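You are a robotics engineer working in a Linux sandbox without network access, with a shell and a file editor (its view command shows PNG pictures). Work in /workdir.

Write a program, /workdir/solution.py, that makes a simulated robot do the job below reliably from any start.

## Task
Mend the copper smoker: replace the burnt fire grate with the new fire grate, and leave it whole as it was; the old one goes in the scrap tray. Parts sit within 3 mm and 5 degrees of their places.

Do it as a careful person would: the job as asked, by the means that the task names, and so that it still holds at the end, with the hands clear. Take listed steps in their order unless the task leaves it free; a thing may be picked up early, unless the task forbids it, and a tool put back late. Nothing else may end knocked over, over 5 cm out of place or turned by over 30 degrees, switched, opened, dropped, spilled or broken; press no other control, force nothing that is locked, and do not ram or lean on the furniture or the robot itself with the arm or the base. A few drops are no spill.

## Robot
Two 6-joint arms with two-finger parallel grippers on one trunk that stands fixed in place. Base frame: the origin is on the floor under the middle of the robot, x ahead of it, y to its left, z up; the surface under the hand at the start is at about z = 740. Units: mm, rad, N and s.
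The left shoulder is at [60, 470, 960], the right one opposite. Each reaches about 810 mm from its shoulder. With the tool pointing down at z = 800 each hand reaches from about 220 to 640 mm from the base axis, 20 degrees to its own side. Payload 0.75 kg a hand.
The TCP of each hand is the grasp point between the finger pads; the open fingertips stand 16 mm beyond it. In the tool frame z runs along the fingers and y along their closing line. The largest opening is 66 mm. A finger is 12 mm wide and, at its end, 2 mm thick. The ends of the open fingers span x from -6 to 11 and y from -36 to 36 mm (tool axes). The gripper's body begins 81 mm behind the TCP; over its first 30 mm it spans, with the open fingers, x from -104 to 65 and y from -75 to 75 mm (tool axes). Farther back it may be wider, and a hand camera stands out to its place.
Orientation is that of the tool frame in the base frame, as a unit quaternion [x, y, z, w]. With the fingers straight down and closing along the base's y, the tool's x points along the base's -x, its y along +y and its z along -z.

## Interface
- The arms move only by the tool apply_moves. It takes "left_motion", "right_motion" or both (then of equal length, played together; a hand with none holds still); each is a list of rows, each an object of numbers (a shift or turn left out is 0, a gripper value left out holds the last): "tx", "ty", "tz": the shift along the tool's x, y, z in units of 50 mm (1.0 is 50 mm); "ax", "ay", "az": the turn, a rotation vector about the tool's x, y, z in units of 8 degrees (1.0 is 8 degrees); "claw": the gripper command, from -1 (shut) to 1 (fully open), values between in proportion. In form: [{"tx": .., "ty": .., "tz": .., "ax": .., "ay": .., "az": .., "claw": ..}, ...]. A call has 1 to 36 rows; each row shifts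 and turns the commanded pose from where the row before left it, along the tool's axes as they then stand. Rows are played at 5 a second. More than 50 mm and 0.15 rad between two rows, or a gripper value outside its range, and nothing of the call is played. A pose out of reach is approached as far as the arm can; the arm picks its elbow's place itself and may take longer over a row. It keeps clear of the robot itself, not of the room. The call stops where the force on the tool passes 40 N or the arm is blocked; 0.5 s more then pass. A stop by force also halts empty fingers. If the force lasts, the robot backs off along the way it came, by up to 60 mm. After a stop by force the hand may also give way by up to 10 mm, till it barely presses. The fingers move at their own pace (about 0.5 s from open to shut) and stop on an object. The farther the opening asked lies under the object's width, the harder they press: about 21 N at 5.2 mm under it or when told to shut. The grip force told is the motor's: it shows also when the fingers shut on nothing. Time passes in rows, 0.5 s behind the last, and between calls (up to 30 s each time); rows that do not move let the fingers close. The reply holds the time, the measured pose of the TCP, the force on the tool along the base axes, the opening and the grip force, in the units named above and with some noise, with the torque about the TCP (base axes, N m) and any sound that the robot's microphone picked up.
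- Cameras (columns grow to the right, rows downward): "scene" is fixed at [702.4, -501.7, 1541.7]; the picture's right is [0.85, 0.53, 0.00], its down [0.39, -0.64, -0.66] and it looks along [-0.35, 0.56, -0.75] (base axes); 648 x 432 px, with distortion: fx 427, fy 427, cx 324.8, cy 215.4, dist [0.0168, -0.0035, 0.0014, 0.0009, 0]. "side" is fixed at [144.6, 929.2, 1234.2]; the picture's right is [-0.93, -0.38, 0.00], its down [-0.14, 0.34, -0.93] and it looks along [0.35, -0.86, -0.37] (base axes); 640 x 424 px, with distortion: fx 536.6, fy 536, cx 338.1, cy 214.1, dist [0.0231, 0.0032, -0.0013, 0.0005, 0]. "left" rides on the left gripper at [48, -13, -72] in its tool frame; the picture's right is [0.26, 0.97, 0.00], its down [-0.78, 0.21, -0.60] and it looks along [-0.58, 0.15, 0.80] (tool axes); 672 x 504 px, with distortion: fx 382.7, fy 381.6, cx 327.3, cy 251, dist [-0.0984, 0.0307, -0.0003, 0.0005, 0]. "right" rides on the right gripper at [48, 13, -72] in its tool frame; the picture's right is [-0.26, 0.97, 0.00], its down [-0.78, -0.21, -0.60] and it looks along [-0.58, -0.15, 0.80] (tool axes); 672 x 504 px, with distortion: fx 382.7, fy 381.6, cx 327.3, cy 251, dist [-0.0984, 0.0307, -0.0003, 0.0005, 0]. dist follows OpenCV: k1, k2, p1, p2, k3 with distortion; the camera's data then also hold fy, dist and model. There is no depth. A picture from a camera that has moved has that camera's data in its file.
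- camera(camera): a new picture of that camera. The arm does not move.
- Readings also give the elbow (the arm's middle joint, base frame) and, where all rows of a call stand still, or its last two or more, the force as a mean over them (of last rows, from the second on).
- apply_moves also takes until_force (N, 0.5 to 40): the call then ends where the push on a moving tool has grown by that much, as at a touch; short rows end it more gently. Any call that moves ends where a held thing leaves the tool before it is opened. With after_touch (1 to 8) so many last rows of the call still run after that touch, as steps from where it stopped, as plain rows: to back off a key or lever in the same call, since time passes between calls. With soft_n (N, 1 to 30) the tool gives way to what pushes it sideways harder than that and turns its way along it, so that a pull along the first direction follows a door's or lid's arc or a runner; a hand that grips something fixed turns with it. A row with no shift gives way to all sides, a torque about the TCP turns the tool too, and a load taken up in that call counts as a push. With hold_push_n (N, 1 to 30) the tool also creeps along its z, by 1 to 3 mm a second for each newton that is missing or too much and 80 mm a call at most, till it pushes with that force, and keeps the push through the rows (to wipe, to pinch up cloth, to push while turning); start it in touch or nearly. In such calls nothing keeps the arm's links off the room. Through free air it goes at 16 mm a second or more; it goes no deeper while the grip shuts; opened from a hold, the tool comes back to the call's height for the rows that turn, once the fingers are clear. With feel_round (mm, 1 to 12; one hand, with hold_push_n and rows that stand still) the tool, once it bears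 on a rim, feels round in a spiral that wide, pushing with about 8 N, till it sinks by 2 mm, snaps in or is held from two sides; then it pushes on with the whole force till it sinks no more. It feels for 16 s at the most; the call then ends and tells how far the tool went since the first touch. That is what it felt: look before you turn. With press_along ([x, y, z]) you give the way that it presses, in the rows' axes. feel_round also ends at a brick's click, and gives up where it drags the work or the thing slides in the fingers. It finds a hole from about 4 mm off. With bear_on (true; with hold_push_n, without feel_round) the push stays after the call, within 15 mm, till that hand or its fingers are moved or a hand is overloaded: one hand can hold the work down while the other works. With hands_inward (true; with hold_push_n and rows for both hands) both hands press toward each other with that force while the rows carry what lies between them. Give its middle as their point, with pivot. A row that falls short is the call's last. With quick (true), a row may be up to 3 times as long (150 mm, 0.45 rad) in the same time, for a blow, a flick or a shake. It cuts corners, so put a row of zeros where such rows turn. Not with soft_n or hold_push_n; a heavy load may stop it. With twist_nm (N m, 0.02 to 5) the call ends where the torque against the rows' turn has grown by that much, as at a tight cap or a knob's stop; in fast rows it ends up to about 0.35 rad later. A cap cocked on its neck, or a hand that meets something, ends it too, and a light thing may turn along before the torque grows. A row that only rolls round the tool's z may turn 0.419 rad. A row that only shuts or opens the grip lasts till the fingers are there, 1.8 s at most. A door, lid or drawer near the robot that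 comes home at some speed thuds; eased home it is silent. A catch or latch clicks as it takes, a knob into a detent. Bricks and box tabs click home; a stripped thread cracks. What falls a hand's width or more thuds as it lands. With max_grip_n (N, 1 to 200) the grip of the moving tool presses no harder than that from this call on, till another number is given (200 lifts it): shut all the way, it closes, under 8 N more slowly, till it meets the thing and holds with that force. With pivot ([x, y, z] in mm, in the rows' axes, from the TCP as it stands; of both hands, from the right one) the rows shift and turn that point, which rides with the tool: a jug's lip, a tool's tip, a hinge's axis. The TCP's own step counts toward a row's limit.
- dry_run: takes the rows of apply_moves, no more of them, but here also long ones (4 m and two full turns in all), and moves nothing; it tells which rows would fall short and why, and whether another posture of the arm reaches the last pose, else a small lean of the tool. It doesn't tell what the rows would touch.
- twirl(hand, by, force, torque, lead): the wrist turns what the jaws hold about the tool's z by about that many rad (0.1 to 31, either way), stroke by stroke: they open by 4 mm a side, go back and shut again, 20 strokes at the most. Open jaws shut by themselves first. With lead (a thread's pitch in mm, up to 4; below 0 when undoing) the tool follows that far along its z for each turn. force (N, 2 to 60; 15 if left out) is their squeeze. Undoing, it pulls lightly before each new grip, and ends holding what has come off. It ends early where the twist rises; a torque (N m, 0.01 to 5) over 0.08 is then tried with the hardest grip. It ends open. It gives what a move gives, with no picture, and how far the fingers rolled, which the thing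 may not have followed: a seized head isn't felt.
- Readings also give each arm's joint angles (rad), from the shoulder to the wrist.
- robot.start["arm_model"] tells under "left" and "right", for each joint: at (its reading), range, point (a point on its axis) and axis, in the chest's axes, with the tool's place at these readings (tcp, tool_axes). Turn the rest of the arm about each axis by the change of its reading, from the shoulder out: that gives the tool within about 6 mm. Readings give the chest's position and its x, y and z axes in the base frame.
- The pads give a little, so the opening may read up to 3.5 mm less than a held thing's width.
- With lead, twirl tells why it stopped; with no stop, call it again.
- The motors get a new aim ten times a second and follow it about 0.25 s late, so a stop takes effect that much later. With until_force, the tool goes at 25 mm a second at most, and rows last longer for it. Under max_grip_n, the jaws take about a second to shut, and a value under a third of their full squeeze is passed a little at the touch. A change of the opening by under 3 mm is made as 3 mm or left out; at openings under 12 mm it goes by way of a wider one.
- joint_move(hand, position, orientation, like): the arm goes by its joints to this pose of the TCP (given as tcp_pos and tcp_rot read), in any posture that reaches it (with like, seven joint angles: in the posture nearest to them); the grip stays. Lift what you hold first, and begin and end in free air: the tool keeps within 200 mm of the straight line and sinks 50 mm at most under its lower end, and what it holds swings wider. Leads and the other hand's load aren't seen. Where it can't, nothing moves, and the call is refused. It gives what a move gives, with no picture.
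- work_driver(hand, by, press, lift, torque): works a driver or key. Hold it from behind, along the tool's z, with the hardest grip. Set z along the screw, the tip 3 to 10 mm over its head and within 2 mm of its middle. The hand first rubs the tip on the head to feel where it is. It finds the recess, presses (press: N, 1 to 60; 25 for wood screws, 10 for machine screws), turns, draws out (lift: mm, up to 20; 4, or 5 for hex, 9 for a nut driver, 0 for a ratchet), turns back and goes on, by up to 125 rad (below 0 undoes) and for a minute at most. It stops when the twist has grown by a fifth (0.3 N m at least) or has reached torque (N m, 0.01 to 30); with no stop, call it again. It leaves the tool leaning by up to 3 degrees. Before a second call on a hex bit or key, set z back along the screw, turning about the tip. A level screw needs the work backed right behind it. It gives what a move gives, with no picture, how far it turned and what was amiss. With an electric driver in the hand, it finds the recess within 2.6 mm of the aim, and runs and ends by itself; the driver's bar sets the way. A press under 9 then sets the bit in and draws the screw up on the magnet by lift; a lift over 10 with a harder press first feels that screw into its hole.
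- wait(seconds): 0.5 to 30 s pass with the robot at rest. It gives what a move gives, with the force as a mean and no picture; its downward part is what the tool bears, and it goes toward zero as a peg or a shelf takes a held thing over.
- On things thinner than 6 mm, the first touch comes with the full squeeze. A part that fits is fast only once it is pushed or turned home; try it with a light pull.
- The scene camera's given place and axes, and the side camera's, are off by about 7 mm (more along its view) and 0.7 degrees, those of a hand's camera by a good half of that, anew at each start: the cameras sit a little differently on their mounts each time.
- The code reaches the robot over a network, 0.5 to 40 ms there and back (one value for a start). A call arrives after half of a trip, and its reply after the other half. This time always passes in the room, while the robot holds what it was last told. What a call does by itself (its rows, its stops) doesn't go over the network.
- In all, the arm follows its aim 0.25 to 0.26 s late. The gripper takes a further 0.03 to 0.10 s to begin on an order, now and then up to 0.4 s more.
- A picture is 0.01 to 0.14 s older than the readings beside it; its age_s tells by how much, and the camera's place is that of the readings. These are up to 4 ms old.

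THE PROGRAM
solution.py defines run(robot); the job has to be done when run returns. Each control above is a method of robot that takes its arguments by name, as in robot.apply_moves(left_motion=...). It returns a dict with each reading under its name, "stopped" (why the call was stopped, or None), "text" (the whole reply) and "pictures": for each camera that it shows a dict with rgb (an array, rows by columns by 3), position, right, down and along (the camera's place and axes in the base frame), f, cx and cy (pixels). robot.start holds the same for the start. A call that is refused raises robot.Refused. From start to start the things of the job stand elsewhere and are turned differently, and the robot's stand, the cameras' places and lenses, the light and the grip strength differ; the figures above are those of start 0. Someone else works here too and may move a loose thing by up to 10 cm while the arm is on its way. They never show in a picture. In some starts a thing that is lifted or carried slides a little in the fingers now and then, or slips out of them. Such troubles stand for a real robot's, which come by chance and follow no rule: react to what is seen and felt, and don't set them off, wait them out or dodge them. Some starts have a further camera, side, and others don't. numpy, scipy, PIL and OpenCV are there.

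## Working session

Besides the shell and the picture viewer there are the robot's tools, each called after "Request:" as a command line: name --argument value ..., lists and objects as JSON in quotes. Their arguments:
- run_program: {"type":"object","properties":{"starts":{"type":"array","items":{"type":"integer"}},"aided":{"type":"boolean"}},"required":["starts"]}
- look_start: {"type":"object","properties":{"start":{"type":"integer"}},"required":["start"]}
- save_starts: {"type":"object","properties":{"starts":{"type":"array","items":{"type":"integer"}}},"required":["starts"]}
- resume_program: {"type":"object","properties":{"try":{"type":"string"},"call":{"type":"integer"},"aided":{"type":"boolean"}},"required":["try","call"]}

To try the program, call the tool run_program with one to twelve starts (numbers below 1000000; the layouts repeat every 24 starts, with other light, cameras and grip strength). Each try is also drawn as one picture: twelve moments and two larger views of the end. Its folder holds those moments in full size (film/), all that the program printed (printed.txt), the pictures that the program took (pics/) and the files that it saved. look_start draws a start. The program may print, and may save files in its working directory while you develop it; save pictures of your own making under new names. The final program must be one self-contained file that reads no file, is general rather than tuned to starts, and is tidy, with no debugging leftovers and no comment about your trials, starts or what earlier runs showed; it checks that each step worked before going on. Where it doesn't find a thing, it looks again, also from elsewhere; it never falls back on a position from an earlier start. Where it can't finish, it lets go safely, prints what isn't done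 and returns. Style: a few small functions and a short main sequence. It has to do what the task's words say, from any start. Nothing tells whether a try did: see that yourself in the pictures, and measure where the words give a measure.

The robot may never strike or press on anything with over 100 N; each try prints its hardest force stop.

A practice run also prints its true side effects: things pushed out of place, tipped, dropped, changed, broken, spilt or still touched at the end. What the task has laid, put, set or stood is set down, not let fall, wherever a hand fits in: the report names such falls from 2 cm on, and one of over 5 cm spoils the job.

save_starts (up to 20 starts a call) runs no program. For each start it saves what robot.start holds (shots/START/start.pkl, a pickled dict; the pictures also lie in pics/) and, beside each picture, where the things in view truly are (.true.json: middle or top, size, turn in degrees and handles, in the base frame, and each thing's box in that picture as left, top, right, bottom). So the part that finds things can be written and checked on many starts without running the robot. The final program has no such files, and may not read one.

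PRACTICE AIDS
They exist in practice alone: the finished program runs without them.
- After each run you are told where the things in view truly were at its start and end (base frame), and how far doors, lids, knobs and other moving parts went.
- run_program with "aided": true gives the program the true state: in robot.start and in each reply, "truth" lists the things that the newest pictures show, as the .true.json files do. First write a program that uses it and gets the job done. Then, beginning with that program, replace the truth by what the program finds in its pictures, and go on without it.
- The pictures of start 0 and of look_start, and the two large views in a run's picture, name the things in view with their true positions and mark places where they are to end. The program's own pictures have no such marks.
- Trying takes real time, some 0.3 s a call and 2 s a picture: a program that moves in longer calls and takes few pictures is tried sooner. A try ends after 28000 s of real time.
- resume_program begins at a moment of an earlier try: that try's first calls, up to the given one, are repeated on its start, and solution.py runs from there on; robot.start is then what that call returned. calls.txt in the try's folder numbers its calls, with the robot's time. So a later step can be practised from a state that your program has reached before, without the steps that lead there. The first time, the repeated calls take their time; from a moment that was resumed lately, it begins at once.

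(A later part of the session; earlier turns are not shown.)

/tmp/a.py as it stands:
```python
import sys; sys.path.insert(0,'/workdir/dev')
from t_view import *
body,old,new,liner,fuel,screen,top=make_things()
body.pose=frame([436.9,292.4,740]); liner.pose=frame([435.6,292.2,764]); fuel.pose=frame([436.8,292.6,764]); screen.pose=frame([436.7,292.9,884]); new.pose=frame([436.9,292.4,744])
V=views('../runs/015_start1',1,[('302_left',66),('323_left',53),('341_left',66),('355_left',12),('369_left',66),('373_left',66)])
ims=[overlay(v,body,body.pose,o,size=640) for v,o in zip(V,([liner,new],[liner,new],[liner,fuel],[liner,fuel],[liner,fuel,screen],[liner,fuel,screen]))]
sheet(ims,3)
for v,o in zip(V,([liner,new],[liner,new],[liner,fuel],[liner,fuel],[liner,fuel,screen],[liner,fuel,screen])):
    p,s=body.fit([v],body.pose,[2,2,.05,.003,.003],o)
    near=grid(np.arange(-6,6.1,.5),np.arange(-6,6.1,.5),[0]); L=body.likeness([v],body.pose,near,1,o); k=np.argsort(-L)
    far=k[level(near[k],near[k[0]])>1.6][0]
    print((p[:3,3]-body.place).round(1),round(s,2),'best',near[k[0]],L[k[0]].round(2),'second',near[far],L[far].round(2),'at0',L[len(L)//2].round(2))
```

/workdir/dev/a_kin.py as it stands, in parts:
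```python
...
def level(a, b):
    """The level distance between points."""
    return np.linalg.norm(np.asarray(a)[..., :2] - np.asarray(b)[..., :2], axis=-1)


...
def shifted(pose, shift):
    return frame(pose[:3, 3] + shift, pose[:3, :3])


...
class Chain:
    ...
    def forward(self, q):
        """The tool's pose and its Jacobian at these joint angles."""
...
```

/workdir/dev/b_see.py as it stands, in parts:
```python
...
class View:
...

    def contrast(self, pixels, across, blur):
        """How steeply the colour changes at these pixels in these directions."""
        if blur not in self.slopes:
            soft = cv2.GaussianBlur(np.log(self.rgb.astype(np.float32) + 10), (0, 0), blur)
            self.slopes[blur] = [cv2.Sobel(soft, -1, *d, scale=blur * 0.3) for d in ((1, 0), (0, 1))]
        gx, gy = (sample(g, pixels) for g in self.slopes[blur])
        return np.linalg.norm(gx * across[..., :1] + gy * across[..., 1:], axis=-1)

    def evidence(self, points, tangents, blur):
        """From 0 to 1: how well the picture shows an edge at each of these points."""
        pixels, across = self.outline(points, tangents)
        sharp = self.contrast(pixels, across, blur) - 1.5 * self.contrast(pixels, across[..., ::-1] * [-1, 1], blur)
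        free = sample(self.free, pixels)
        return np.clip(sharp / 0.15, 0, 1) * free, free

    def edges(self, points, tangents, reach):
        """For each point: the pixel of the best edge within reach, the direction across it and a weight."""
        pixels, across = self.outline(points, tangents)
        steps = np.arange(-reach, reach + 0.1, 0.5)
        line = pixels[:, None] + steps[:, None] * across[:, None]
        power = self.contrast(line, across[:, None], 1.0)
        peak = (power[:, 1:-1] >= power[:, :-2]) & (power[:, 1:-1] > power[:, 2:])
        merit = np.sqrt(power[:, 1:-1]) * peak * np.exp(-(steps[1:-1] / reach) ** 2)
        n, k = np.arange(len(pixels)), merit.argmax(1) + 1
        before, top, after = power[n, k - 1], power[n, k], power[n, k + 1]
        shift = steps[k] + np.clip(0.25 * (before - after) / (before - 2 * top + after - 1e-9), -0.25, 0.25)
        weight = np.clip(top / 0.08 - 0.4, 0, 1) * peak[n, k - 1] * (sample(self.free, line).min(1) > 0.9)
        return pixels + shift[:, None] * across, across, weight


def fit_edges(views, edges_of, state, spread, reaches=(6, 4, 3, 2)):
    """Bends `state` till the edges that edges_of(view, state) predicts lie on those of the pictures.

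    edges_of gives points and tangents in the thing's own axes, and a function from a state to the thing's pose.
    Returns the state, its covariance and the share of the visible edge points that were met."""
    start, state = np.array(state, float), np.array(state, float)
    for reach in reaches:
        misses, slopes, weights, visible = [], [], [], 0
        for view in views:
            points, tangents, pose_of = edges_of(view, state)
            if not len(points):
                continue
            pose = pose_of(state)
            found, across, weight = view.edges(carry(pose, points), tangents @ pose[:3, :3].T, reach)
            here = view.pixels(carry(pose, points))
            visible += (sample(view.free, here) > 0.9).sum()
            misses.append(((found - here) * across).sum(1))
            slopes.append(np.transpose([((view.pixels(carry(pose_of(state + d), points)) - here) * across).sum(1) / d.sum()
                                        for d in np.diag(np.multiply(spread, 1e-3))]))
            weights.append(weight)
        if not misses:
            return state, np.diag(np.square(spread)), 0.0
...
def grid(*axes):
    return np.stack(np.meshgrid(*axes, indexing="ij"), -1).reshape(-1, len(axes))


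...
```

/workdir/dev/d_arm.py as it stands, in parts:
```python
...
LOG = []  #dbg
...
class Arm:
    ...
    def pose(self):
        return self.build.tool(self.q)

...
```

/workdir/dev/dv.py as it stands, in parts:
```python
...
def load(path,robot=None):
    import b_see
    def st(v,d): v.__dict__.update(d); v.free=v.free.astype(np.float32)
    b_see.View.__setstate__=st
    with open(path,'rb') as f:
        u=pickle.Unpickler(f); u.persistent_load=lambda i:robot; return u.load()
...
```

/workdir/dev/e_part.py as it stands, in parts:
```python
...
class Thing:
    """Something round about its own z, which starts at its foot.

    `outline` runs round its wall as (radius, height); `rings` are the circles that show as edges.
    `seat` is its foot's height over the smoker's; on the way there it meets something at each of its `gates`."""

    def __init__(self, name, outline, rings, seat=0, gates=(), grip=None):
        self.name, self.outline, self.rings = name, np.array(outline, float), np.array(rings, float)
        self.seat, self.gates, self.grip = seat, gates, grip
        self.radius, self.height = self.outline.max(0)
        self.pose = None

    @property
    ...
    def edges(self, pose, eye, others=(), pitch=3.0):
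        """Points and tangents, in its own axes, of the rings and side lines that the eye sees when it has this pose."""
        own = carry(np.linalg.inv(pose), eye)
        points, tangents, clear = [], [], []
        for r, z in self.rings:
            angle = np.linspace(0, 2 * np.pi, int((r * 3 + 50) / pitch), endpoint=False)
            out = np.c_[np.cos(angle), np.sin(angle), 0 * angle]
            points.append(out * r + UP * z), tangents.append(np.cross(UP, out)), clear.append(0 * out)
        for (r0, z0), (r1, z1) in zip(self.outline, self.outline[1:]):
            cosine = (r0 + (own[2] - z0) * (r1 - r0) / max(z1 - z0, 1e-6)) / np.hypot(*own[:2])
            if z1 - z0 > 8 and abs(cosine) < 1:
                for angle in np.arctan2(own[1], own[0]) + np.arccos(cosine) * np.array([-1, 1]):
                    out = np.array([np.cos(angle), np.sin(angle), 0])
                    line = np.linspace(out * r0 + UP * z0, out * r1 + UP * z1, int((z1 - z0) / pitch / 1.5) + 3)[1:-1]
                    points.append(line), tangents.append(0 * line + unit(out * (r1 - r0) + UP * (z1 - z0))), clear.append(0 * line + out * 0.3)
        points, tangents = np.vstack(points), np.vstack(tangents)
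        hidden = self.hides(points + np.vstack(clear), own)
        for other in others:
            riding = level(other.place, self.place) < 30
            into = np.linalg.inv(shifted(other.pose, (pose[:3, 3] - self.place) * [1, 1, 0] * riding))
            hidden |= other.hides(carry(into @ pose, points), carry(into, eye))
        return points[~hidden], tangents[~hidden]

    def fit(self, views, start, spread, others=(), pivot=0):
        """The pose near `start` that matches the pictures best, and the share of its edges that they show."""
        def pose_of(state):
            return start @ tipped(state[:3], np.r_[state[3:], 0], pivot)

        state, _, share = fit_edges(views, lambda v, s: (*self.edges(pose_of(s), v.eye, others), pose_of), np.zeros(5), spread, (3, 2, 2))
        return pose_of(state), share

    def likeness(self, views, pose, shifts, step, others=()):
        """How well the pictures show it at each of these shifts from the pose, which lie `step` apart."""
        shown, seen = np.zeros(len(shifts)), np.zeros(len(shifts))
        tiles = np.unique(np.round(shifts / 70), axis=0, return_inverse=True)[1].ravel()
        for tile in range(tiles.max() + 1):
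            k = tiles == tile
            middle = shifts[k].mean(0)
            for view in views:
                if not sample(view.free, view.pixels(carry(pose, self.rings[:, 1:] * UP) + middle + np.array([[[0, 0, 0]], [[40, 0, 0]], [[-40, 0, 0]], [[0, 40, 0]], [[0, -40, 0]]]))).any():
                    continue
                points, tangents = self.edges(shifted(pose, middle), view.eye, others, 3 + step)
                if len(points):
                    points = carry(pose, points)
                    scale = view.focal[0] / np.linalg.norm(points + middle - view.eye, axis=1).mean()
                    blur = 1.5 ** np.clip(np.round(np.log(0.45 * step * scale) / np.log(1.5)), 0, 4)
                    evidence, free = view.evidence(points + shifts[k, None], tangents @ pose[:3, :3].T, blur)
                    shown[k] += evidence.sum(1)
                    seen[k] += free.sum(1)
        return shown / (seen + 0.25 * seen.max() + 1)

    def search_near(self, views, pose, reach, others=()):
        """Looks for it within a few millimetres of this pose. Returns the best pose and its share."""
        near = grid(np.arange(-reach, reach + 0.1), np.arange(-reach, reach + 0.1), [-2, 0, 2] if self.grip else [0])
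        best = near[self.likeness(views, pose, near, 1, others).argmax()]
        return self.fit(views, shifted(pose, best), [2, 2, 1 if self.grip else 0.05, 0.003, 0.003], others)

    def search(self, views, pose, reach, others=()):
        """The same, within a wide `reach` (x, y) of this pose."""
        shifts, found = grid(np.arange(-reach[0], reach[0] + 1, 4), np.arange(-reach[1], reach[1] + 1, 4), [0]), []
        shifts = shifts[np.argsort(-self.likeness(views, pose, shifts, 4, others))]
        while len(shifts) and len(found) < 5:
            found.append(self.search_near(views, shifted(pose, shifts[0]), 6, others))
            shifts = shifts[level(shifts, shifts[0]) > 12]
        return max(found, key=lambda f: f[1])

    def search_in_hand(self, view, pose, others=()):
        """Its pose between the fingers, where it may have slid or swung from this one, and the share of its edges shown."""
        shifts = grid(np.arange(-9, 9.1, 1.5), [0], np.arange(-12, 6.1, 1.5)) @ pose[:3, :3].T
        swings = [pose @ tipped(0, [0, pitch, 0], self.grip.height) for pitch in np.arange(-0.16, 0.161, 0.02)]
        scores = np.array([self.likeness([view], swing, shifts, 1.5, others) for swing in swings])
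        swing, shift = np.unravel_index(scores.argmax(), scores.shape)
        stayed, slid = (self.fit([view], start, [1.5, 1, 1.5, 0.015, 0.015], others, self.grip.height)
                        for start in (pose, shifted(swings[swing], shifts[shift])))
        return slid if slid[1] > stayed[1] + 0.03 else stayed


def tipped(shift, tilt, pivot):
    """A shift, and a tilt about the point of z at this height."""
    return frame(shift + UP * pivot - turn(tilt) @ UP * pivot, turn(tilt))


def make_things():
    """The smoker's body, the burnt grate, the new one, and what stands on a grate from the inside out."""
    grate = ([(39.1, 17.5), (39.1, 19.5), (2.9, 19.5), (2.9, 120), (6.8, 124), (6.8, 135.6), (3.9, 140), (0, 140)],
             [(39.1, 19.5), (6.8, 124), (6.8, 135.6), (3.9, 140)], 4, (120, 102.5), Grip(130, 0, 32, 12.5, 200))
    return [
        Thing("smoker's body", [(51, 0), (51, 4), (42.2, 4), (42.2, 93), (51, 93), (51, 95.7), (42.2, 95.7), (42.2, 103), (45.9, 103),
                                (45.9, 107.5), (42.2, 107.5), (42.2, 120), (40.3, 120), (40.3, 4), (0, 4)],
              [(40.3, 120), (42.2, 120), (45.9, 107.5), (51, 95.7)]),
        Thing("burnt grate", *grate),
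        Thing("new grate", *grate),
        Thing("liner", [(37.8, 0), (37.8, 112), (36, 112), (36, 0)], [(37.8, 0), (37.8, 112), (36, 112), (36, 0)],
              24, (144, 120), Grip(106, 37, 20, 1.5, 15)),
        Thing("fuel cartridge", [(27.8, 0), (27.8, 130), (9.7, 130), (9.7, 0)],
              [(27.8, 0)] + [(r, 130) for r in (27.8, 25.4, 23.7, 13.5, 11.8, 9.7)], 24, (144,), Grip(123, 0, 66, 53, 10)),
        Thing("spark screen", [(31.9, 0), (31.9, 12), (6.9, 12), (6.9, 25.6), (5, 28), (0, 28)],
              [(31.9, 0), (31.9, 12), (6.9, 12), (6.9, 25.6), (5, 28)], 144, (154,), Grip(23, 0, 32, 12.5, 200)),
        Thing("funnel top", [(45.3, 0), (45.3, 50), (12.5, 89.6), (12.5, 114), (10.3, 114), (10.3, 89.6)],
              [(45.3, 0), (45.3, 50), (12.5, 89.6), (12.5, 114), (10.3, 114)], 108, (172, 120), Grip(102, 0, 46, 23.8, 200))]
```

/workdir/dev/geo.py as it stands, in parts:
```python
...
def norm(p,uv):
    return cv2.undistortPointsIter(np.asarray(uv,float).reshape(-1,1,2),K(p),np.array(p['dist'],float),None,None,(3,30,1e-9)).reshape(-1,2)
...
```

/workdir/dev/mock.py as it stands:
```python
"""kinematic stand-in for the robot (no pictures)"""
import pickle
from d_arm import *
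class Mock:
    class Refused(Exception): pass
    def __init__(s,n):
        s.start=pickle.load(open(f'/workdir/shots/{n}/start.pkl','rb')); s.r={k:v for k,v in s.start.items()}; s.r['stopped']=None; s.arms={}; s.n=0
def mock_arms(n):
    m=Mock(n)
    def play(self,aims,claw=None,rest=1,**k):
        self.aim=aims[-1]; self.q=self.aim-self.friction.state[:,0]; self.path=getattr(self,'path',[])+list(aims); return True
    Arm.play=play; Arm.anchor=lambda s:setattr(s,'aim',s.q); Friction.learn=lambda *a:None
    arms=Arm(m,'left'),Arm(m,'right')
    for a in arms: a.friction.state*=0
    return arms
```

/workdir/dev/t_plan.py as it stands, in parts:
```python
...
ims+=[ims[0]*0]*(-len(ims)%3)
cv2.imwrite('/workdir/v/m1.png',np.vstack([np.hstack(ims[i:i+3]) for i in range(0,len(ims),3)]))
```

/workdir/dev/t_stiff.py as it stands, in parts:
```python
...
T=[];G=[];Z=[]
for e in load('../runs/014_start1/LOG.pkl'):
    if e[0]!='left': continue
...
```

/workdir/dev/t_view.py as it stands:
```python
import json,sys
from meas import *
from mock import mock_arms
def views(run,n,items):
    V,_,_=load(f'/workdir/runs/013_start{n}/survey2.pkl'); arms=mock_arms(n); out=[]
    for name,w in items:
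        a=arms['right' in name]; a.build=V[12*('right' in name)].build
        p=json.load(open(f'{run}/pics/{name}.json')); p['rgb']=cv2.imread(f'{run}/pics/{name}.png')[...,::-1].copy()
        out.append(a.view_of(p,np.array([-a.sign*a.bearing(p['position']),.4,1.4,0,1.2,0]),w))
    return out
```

```bash
cd /workdir/dev; python3 - <<'E'
s=open('b_see.py').read()
s=s.replace('''    def contrast(self, pixels, across, blur):
        """How steeply the colour changes at these pixels in these directions."""''','''    def contrast(self, pixels, across, blur, copper):
        """How steeply the colour changes at these pixels in these directions; with `copper`, how steeply it turns redder."""''')
s=s.replace('''        return np.linalg.norm(gx * across[..., :1] + gy * across[..., 1:], axis=-1)
''','''        slope = gx * across[..., :1] + gy * across[..., 1:]
        return np.maximum(slope[..., 0] - slope[..., 2], 0) if copper else np.linalg.norm(slope, axis=-1)
''')
s=s.replace("def evidence(self, points, tangents, blur):","def evidence(self, points, tangents, blur, copper=False):")
s=s.replace("self.contrast(pixels, across, blur) - 1.5 * self.contrast(pixels, across[..., ::-1] * [-1, 1], blur)","self.contrast(pixels, across, blur, copper) - 1.5 * self.contrast(pixels, across[..., ::-1] * [-1, 1], blur, copper)")
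s=s.replace("def edges(self, points, tangents, reach):","def edges(self, points, tangents, reach, copper):").replace("across[:, None], 1.0)","across[:, None], 1.0, copper)")
s=s.replace("reaches=(6, 4, 3, 2)):","reaches, copper=False):").replace("pose[:3, :3].T, reach)","pose[:3, :3].T, reach, copper)")
open('b_see.py','w').write(s)
s=open('e_part.py').read()
s=s.replace("int((r * 3 + 50) / pitch)","int((abs(r) * 3 + 50) / pitch)").replace("if z1 - z0 > 8 and abs(cosine) < 1:","if z1 - z0 > 8 and abs(cosine) < 1 and not self.copper:")
s=s.replace("self.seat, self.gates, self.grip = seat, gates, grip","self.seat, self.gates, self.grip, self.copper = seat, gates, grip, copper").replace("gates=(), grip=None):","gates=(), grip=None, copper=False):")
s=s.replace("np.zeros(5), spread, (3, 2, 2))","np.zeros(5), spread, (4, 3, 2), self.copper)").replace("pose[:3, :3].T, blur)","pose[:3, :3].T, blur, self.copper)")
s=s.replace("[(40.3, 120), (42.2, 120), (45.9, 107.5), (51, 95.7)]),","[(40.3, 120), (-45.9, 107.5)], copper=True),")
s=s.replace("""    `seat` is its foot's""","""    With `copper`, the picture is redder outside a ring, or inside if its radius is negative.
    `seat` is its foot's""")
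old=s[s.index("    def search_near"):s.index("    def search(self")]
new='''    def search_near(self, views, pose, reach, others=()):
        """Looks for it within a few millimetres of this pose. Returns the best pose and its share."""
        near = grid(np.arange(-reach, reach + 0.1), np.arange(-reach, reach + 0.1), [0])
        starts = [np.zeros(3), *peaks(near, self.likeness(views, pose, near, 1, others), 1.5, 3)]
        return best(self.fit(views, shifted(pose, start), [2, 2, 0.7, 0.003, 0.003], others) for start in starts)

'''
s=s.replace(old,new)
old=s[s.index("        shifts, found = grid("):s.index("    def search_in_hand")]
new='''        shifts = grid(np.arange(-reach[0], reach[0] + 1, 4), np.arange(-reach[1], reach[1] + 1, 4), [0])
        starts = peaks(shifts, self.likeness(views, pose, shifts, 4, others), 12, 5)
        return best(self.search_near(views, shifted(pose, start), 6, others) for start in starts)

'''
s=s.replace(old,new).replace('''def tipped(''','''def peaks(shifts, scores, apart, count):
    """The best few shifts that lie well apart."""
    shifts, found = shifts[np.argsort(-scores)], []
    while len(shifts) and len(found) < count:
        found.append(shifts[0])
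        shifts = shifts[level(shifts, shifts[0]) > apart]
    return found


def best(fits):
    return max(fits, key=lambda fit: fit[1])


def tipped(''')
open('e_part.py','w').write(s)
E
python3 /tmp/a.py
cat > t_fric.py <<'E'
from dv import *
from mock import *
import sys
L,R=mock_arms(1); D=[[] for j in range(6)]
for e in load(sys.argv[1]+'/LOG.pkl'):
    if e[0]!='left': continue
    q0,aims,q=e[1:4]; path=np.vstack([q0,aims]); J=L.chain.forward(q)[1]
    if len(aims)<4 or abs(e[4][2])>10: continue
    for j in range(6):
        back=aims[-1,j]-aims[max(-len(aims),-7),j]; last=aims[-1,j]-aims[-4,j]
        if abs(q[j]-q0[j])>.02 and abs(back)>.015 and back*last>0 and back*(q[j]-q0[j])>0: D[j].append((np.sign(back),J[2,1]/500,J[2,2]/500,np.degrees(aims[-1,j]-q[j]),np.degrees(e[6][int(back>0),j]),e[5]))
import cv2
im=np.full((600,1800,3),255,np.uint8)
for j in range(6):
    d=np.array(D[j]); 
    if len(d)<8: continue
    w=d[:,0]; g=d[:,1 if j!=2 else 2]
    for name,A in (('const',np.c_[w*0+1,w]),('lever',np.c_[w*0+1,w,g,w*g])):
        k=np.linalg.lstsq(A,d[:,3],rcond=None)[0]; print(j,len(d),name,k,round((A@k-d[:,3]).std(),2),'kf',round((d[:,4]-d[:,3]).std(),2))
    if j in(1,2,4):
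        for r in d: cv2.circle(im,(int([1,2,4].index(j)*600+abs(r[1 if j!=2 else 2])*450),int(200-r[3]*130)),3,(0,0,255) if r[0]>0 else (255,0,0),-1)
cv2.line(im,(0,200),(1800,200),(0,0,0)); cv2.imwrite('/workdir/v/m1.png',im)
E
python3 t_fric.py ../runs/015_start1
```

```text
[0.3 0.1 0. ] 0.98 best [0. 0. 0.] 0.78 second [1.  1.5 0. ] 0.42 at0 0.78
[ 0.   0.1 -0. ] 0.96 best [0. 0. 0.] 0.76 second [1.  1.5 0. ] 0.6 at0 0.76
[ 0.4 -0.1  0. ] 1.0 best [ 0.5 -0.5  0. ] 0.77 second [-0.5  1.   0. ] 0.45 at0 0.77
[ 0.1  0.1 -0. ] 0.72 best [0. 1. 0.] 0.71 second [ 0. -1.  0.] 0.5 at0 0.66
[ 0.2 -0.1 -0. ] 0.99 best [ 0.5 -0.5  0. ] 0.78 second [-0.5  1.   0. ] 0.6 at0 0.78
[0.2 0.  0. ] 0.94 best [0.5 0.  0. ] 0.7 second [-1.5  0.   0. ] 0.42 at0 0.7
0 17 const [-0.04  0.1 ] 0.13 kf 0.15
0 17 lever [ 0.07 -0.45  0.16 -0.72] 0.11 kf 0.15
1 72 const [-0.87  0.87] 0.31 kf 0.31
1 72 lever [ 0.06  0.45  1.24 -0.6 ] 0.25 kf 0.31
2 81 const [-0.55  0.4 ] 0.32 kf 0.25
2 81 lever [0.54 0.47 2.01 0.14] 0.31 kf 0.25
4 105 const [-0.01  0.23] 0.24 kf 0.25
4 105 lever [-0.31  0.1  -0.39 -0.18] 0.23 kf 0.25
5 15 const [0.06 0.12] 0.14 kf 0.16
5 15 lever [ 0.31 -0.13  0.32 -0.31] 0.14 kf 0.16
```

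```bash
cd /workdir; ls dev; wc -l dev/[a-h]_*.py; cat solution.py
```

```text
__pycache__
a_kin.py
b_see.py
ba.py
c_cal.py
c_cal_old.py
d_arm.py
dv.py
e_part.py
f_table.py
fing0.py
fing1.py
fing2.py
fing3.py
g_plan.py
geo.py
h_job.py
hy.py
hy2.py
kin.py
kin2.py
meas.py
mock.py
runs
t_cal.py
t_dims.py
t_feat.py
t_feat2.py
t_find.py
t_fric.py
t_lay.py
t_plan.py
t_plane.py
t_scale.py
t_stiff.py
t_tab.py
t_view.py
x.py
   92 dev/a_kin.py
  145 dev/b_see.py
  154 dev/c_cal.py
  137 dev/c_cal_old.py
  203 dev/d_arm.py
  151 dev/e_part.py
   46 dev/f_table.py
  173 dev/g_plan.py
  198 dev/h_job.py
 1299 total
import sys; sys.path.insert(0,'/workdir/dev')
from h_job import *
from dv import *
import traceback
def run(robot):
    d='/workdir/runs/013_start'+os.getcwd().split('start')[-1]
    robot,arms=resume(robot,d+'/ck52.pkl')
    views,marks,_=load(d+'/survey2.pkl'); arms[0].build,arms[1].build=views[0].build,views[12].build
    b=Bench(arms,views,marks)
    steps=[(t,'table') for t in b.layers[::-1]]+[(b.old,'tray'),(b.new,'smoker')]+[(t,'smoker') for t in b.layers]
    try:
        for i,(thing,target) in enumerate(steps):
            bring(b,thing,target)
            dump((robot.n,robot.truth,(b,i+1)),f'ck{robot.n}.pkl'); say(f'CK {robot.n}',thing)
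        for a in arms: rest(b,a)
        print('done')
    except Exception: print(traceback.format_exc()[-600:])
    dump(LOG,'LOG.pkl'); dump(FITS,'FITS.pkl')
```

```bash
cd /workdir/dev; cat a_kin.py b_see.py
```

```text
import cv2
import numpy as np
from scipy.spatial.transform import Rotation

TABLE = 740.0
UP = np.array([0.0, 0.0, 1.0])
JOINTS = [0, 1, 3, 4, 5, 6]


# ---------------------------------------------------------------- geometry

def turn(vector):
    return Rotation.from_rotvec(vector).as_matrix()


def turn_of(matrix):
    return Rotation.from_matrix(matrix).as_rotvec()


def unit(v):
    return v / (np.linalg.norm(v, axis=-1, keepdims=True) + 1e-12)


def level(a, b):
    """The level distance between points."""
    return np.linalg.norm(np.asarray(a)[..., :2] - np.asarray(b)[..., :2], axis=-1)


def frame(position, axes=np.eye(3)):
    """A 4x4 pose; the axes are made exactly orthonormal."""
    u, _, v = np.linalg.svd(np.asarray(axes, float))
    pose = np.eye(4)
    pose[:3, :3], pose[:3, 3] = u @ v, position
    return pose


def carry(pose, points):
    return np.asarray(points, float) @ pose[:3, :3].T + pose[:3, 3]


def shifted(pose, shift):
    return frame(pose[:3, 3] + shift, pose[:3, :3])


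def nudged(pose, step):
    """The pose shifted by step[:3] and turned about its own origin by step[3:], in base axes."""
    return frame(pose[:3, 3] + step[:3], turn(step[3:]) @ pose[:3, :3])


def gap(a, b):
    """The step that takes pose b to pose a."""
    return np.r_[a[:3, 3] - b[:3, 3], turn_of(a[:3, :3] @ b[:3, :3].T)]


def hand_axes(heading, lean=0.0):
    """Tool axes: fingers down, leaning toward the heading, and closing level across it."""
    return turn(UP * heading) @ turn([0, -lean, 0]) @ np.diag([-1.0, 1.0, -1.0])


class Chain:
    """The nominal kinematics of one arm."""

    def __init__(self, model, chest):
        self.at = np.array(model["at"])[JOINTS]
        self.range = np.array(model["range"])[JOINTS]
        self.points = carry(chest, np.array(model["point"])[JOINTS])
        self.axes = unit(np.array(model["axis"])[JOINTS]) @ chest[:3, :3].T
        self.tool = chest @ frame(model["tcp"], np.transpose(model["tool_axes"]))
        self.shoulder = self.points[1]

    def forward(self, q):
        """The tool's pose and its Jacobian at these joint angles."""
        pose, points, axes = np.eye(4), [], []
        for point, axis, spin in zip(self.points, self.axes, turn(self.axes * (q - self.at)[:, None])):
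            points.append(carry(pose, point))
            axes.append(pose[:3, :3] @ axis)
            link = np.eye(4)
            link[:3, :3], link[:3, 3] = spin, point - spin @ point
            pose = pose @ link
        pose = pose @ self.tool
        return pose, np.c_[np.cross(axes, pose[:3, 3] - np.array(points)), axes].T

    def inverse(self, pose, q):
        """The joint angles near q that give this pose, or None."""
        for _ in range(40):
            now, jacobian = self.forward(q)
            miss = gap(pose, now)
            if np.abs(miss[:3]).max() < 0.01 and np.abs(miss[3:]).max() < 1e-4:
                return q
            step = np.linalg.lstsq(jacobian, miss, rcond=None)[0]
            q = q + step * min(1, 0.4 / np.abs(step).max())
        return None
from a_kin import *


# ---------------------------------------------------------------- pictures

def camera_pose(picture):
    return frame(picture["position"], np.transpose([picture["right"], picture["down"], picture["along"]]))


def sample(image, pixels):
    """The image's values at these pixels; zero outside it."""
    flat = np.zeros((-(-pixels[..., 0].size // 1024) * 1024, 2), np.float32)
    flat[:pixels[..., 0].size] = pixels.reshape(-1, 2)
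    values = cv2.remap(image, flat.reshape(-1, 1024, 2), None, cv2.INTER_LINEAR)
    return values.reshape((len(flat),) + image.shape[2:])[:pixels[..., 0].size].reshape(pixels.shape[:-1] + image.shape[2:])


class View:
    """A picture with its lens and the pose of its camera."""

    def __init__(self, picture, pose):
        self.rgb, self.pose, self.slopes = picture["rgb"], pose, {}
        self.focal = np.array([picture["f"], picture.get("fy", picture["f"])])
        self.middle = np.array([picture["cx"], picture["cy"]])
        self.dist = np.array(picture.get("dist", np.zeros(5)), float)
        self.free = np.ones(self.rgb.shape[:2], np.float32)

    @property
    def eye(self):
        return self.pose[:3, 3]

    def flat(self, pixels):
        """Pixels as undistorted directions (x, y, 1) in the camera's axes."""
        bent = (np.reshape(pixels, (-1, 1, 2)) - self.middle) / self.focal
        xy = cv2.undistortPointsIter(bent, np.eye(3), self.dist, None, None, (3, 20, 1e-8))
        return np.c_[xy[:, 0], np.ones(len(xy))]

    def pixels(self, points):
        local = (points - self.eye) @ self.pose[:3, :3]
        x, y = np.moveaxis(np.clip(local[..., :2] / np.maximum(local[..., 2:], 1e-3), -2, 2), -1, 0)
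        k1, k2, p1, p2, k3 = self.dist
        r = x * x + y * y
        gain = 1 + r * (k1 + r * (k2 + r * k3))
        bent = [x * gain + 2 * p1 * x * y + p2 * (r + 2 * x * x), y * gain + 2 * p2 * x * y + p1 * (r + 2 * y * y)]
        return np.stack(bent, -1) * self.focal + self.middle

    def outline(self, points, tangents):
        """Pixels of points on an edge, and the directions across the edge there."""
        pixels = self.pixels(points)
        return pixels, unit(self.pixels(points + 0.1 * tangents) - pixels)[..., ::-1] * [-1, 1]

    def contrast(self, pixels, across, blur, copper):
        """How steeply the colour changes at these pixels in these directions; with `copper`, how steeply it turns redder."""
        if blur not in self.slopes:
            soft = cv2.GaussianBlur(np.log(self.rgb.astype(np.float32) + 10), (0, 0), blur)
            self.slopes[blur] = [cv2.Sobel(soft, -1, *d, scale=blur * 0.3) for d in ((1, 0), (0, 1))]
        gx, gy = (sample(g, pixels) for g in self.slopes[blur])
        slope = gx * across[..., :1] + gy * across[..., 1:]
        return np.maximum(slope[..., 0] - slope[..., 2], 0) if copper else np.linalg.norm(slope, axis=-1)

    def evidence(self, points, tangents, blur, copper=False):
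        """From 0 to 1: how well the picture shows an edge at each of these points."""
        pixels, across = self.outline(points, tangents)
        sharp = self.contrast(pixels, across, blur, copper) - 1.5 * self.contrast(pixels, across[..., ::-1] * [-1, 1], blur, copper)
        free = sample(self.free, pixels)
        return np.clip(sharp / 0.15, 0, 1) * free, free

    def edges(self, points, tangents, reach, copper):
        """For each point: the pixel of the best edge within reach, the direction across it and a weight."""
        pixels, across = self.outline(points, tangents)
        steps = np.arange(-reach, reach + 0.1, 0.5)
        line = pixels[:, None] + steps[:, None] * across[:, None]
        power = self.contrast(line, across[:, None], 1.0, copper)
        peak = (power[:, 1:-1] >= power[:, :-2]) & (power[:, 1:-1] > power[:, 2:])
        merit = np.sqrt(power[:, 1:-1]) * peak * np.exp(-(steps[1:-1] / reach) ** 2)
        n, k = np.arange(len(pixels)), merit.argmax(1) + 1
        before, top, after = power[n, k - 1], power[n, k], power[n, k + 1]
        shift = steps[k] + np.clip(0.25 * (before - after) / (before - 2 * top + after - 1e-9), -0.25, 0.25)
        weight = np.clip(top / 0.08 - 0.4, 0, 1) * peak[n, k - 1] * (sample(self.free, line).min(1) > 0.9)
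        return pixels + shift[:, None] * across, across, weight


def fit_edges(views, edges_of, state, spread, reaches, copper=False):
    """Bends `state` till the edges that edges_of(view, state) predicts lie on those of the pictures.

    edges_of gives points and tangents in the thing's own axes, and a function from a state to the thing's pose.
    Returns the state, its covariance and the share of the visible edge points that were met."""
    start, state = np.array(state, float), np.array(state, float)
    for reach in reaches:
        misses, slopes, weights, visible = [], [], [], 0
        for view in views:
            points, tangents, pose_of = edges_of(view, state)
            if not len(points):
                continue
            pose = pose_of(state)
            found, across, weight = view.edges(carry(pose, points), tangents @ pose[:3, :3].T, reach, copper)
            here = view.pixels(carry(pose, points))
            visible += (sample(view.free, here) > 0.9).sum()
            misses.append(((found - here) * across).sum(1))
            slopes.append(np.transpose([((view.pixels(carry(pose_of(state + d), points)) - here) * across).sum(1) / d.sum()
                                        for d in np.diag(np.multiply(spread, 1e-3))]))
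            weights.append(weight)
        if not misses:
            return state, np.diag(np.square(spread)), 0.0
        miss, slope, weight = np.concatenate(misses), np.vstack(slopes), np.concatenate(weights)
        step = np.zeros_like(state)
        for scale in (reach, reach / 2, reach / 3, reach / 4):
            trust = weight / (1 + ((miss - slope @ step) / scale) ** 2) ** 2 * 0.5
            cover = np.linalg.inv(slope.T @ (slope * trust[:, None]) + np.diag(np.power(spread, -2.0)))
            step = cover @ (slope.T @ (miss * trust) + (start - state) / np.square(spread))
        state = state + step
    return state, cover, (weight * (np.abs(miss - slope @ step) < 1.0)).sum() / max(visible, 30)


def grid(*axes):
    return np.stack(np.meshgrid(*axes, indexing="ij"), -1).reshape(-1, len(axes))


def finger_edges():
    """Points and tangents along the outline of the open fingers, in the tool's axes."""
    lines = [((0.7, 33, 16), (7.5, 33, 16), 12), ((-1.7, 33.2, 13.5), (-16.5, 37.2, -29), 24), ((9.7, 36.6, 13), (15.3, 47.7, -14), 24)]
    points = np.vstack([np.linspace(a, b, n) for a, b, n in lines])
    tangents = np.vstack([np.tile(unit(np.subtract(b, a)), (n, 1)) for a, b, n in lines])
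    return np.vstack([points, points * [1, -1, 1]]), np.vstack([tangents, tangents * [1, -1, 1]])


def camera_seat(pictures, mount):
    """Where the hand's camera truly sits, from the open fingers in its pictures."""
    view = View({**pictures[0], "rgb": np.median([p["rgb"] for p in pictures], axis=0)}, mount)
    points, tangents = finger_edges()
    shifts = grid(np.arange(-12, 13, 1.5), np.arange(-12, 13, 1.5), np.arange(-14, 15, 2.0))
    shift = shifts[view.evidence(points + shifts[:, None], tangents, 3.0)[0].sum(1).argmax()]
    state, _, share = fit_edges([view], lambda v, s: (points, tangents, lambda s: nudged(np.eye(4), s)),
                                np.r_[shift, 0, 0, 0], [5, 5, 5, 0.003, 0.003, 0.003], (8, 5, 3, 2))
    return np.linalg.inv(nudged(np.eye(4), state)) @ mount, share


def finger_shadow(view, tool, width):
    """Marks the part of a hand camera's picture that the fingers hide."""
    shape = np.array([(-2, -1, 17.5), (10.5, -1, 17.5), (10.5, 3.5, 17.5), (-2, 3.5, 17.5), (-26, 4, -52), (25, -1, -52),
                      (22, 22, -28), (-18, 22, -28), (25, 45, -52), (-26, 45, -52)])
    ends = np.vstack([np.linspace(a, b, 9) for a in shape for b in shape])
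    for side in (-1, 1):
        pixels = view.pixels(carry(tool, (ends + [0, width / 2, 0]) * [1, side, 1]))
        cv2.fillConvexPoly(view.free, cv2.convexHull(np.int32(pixels)), 0)
```

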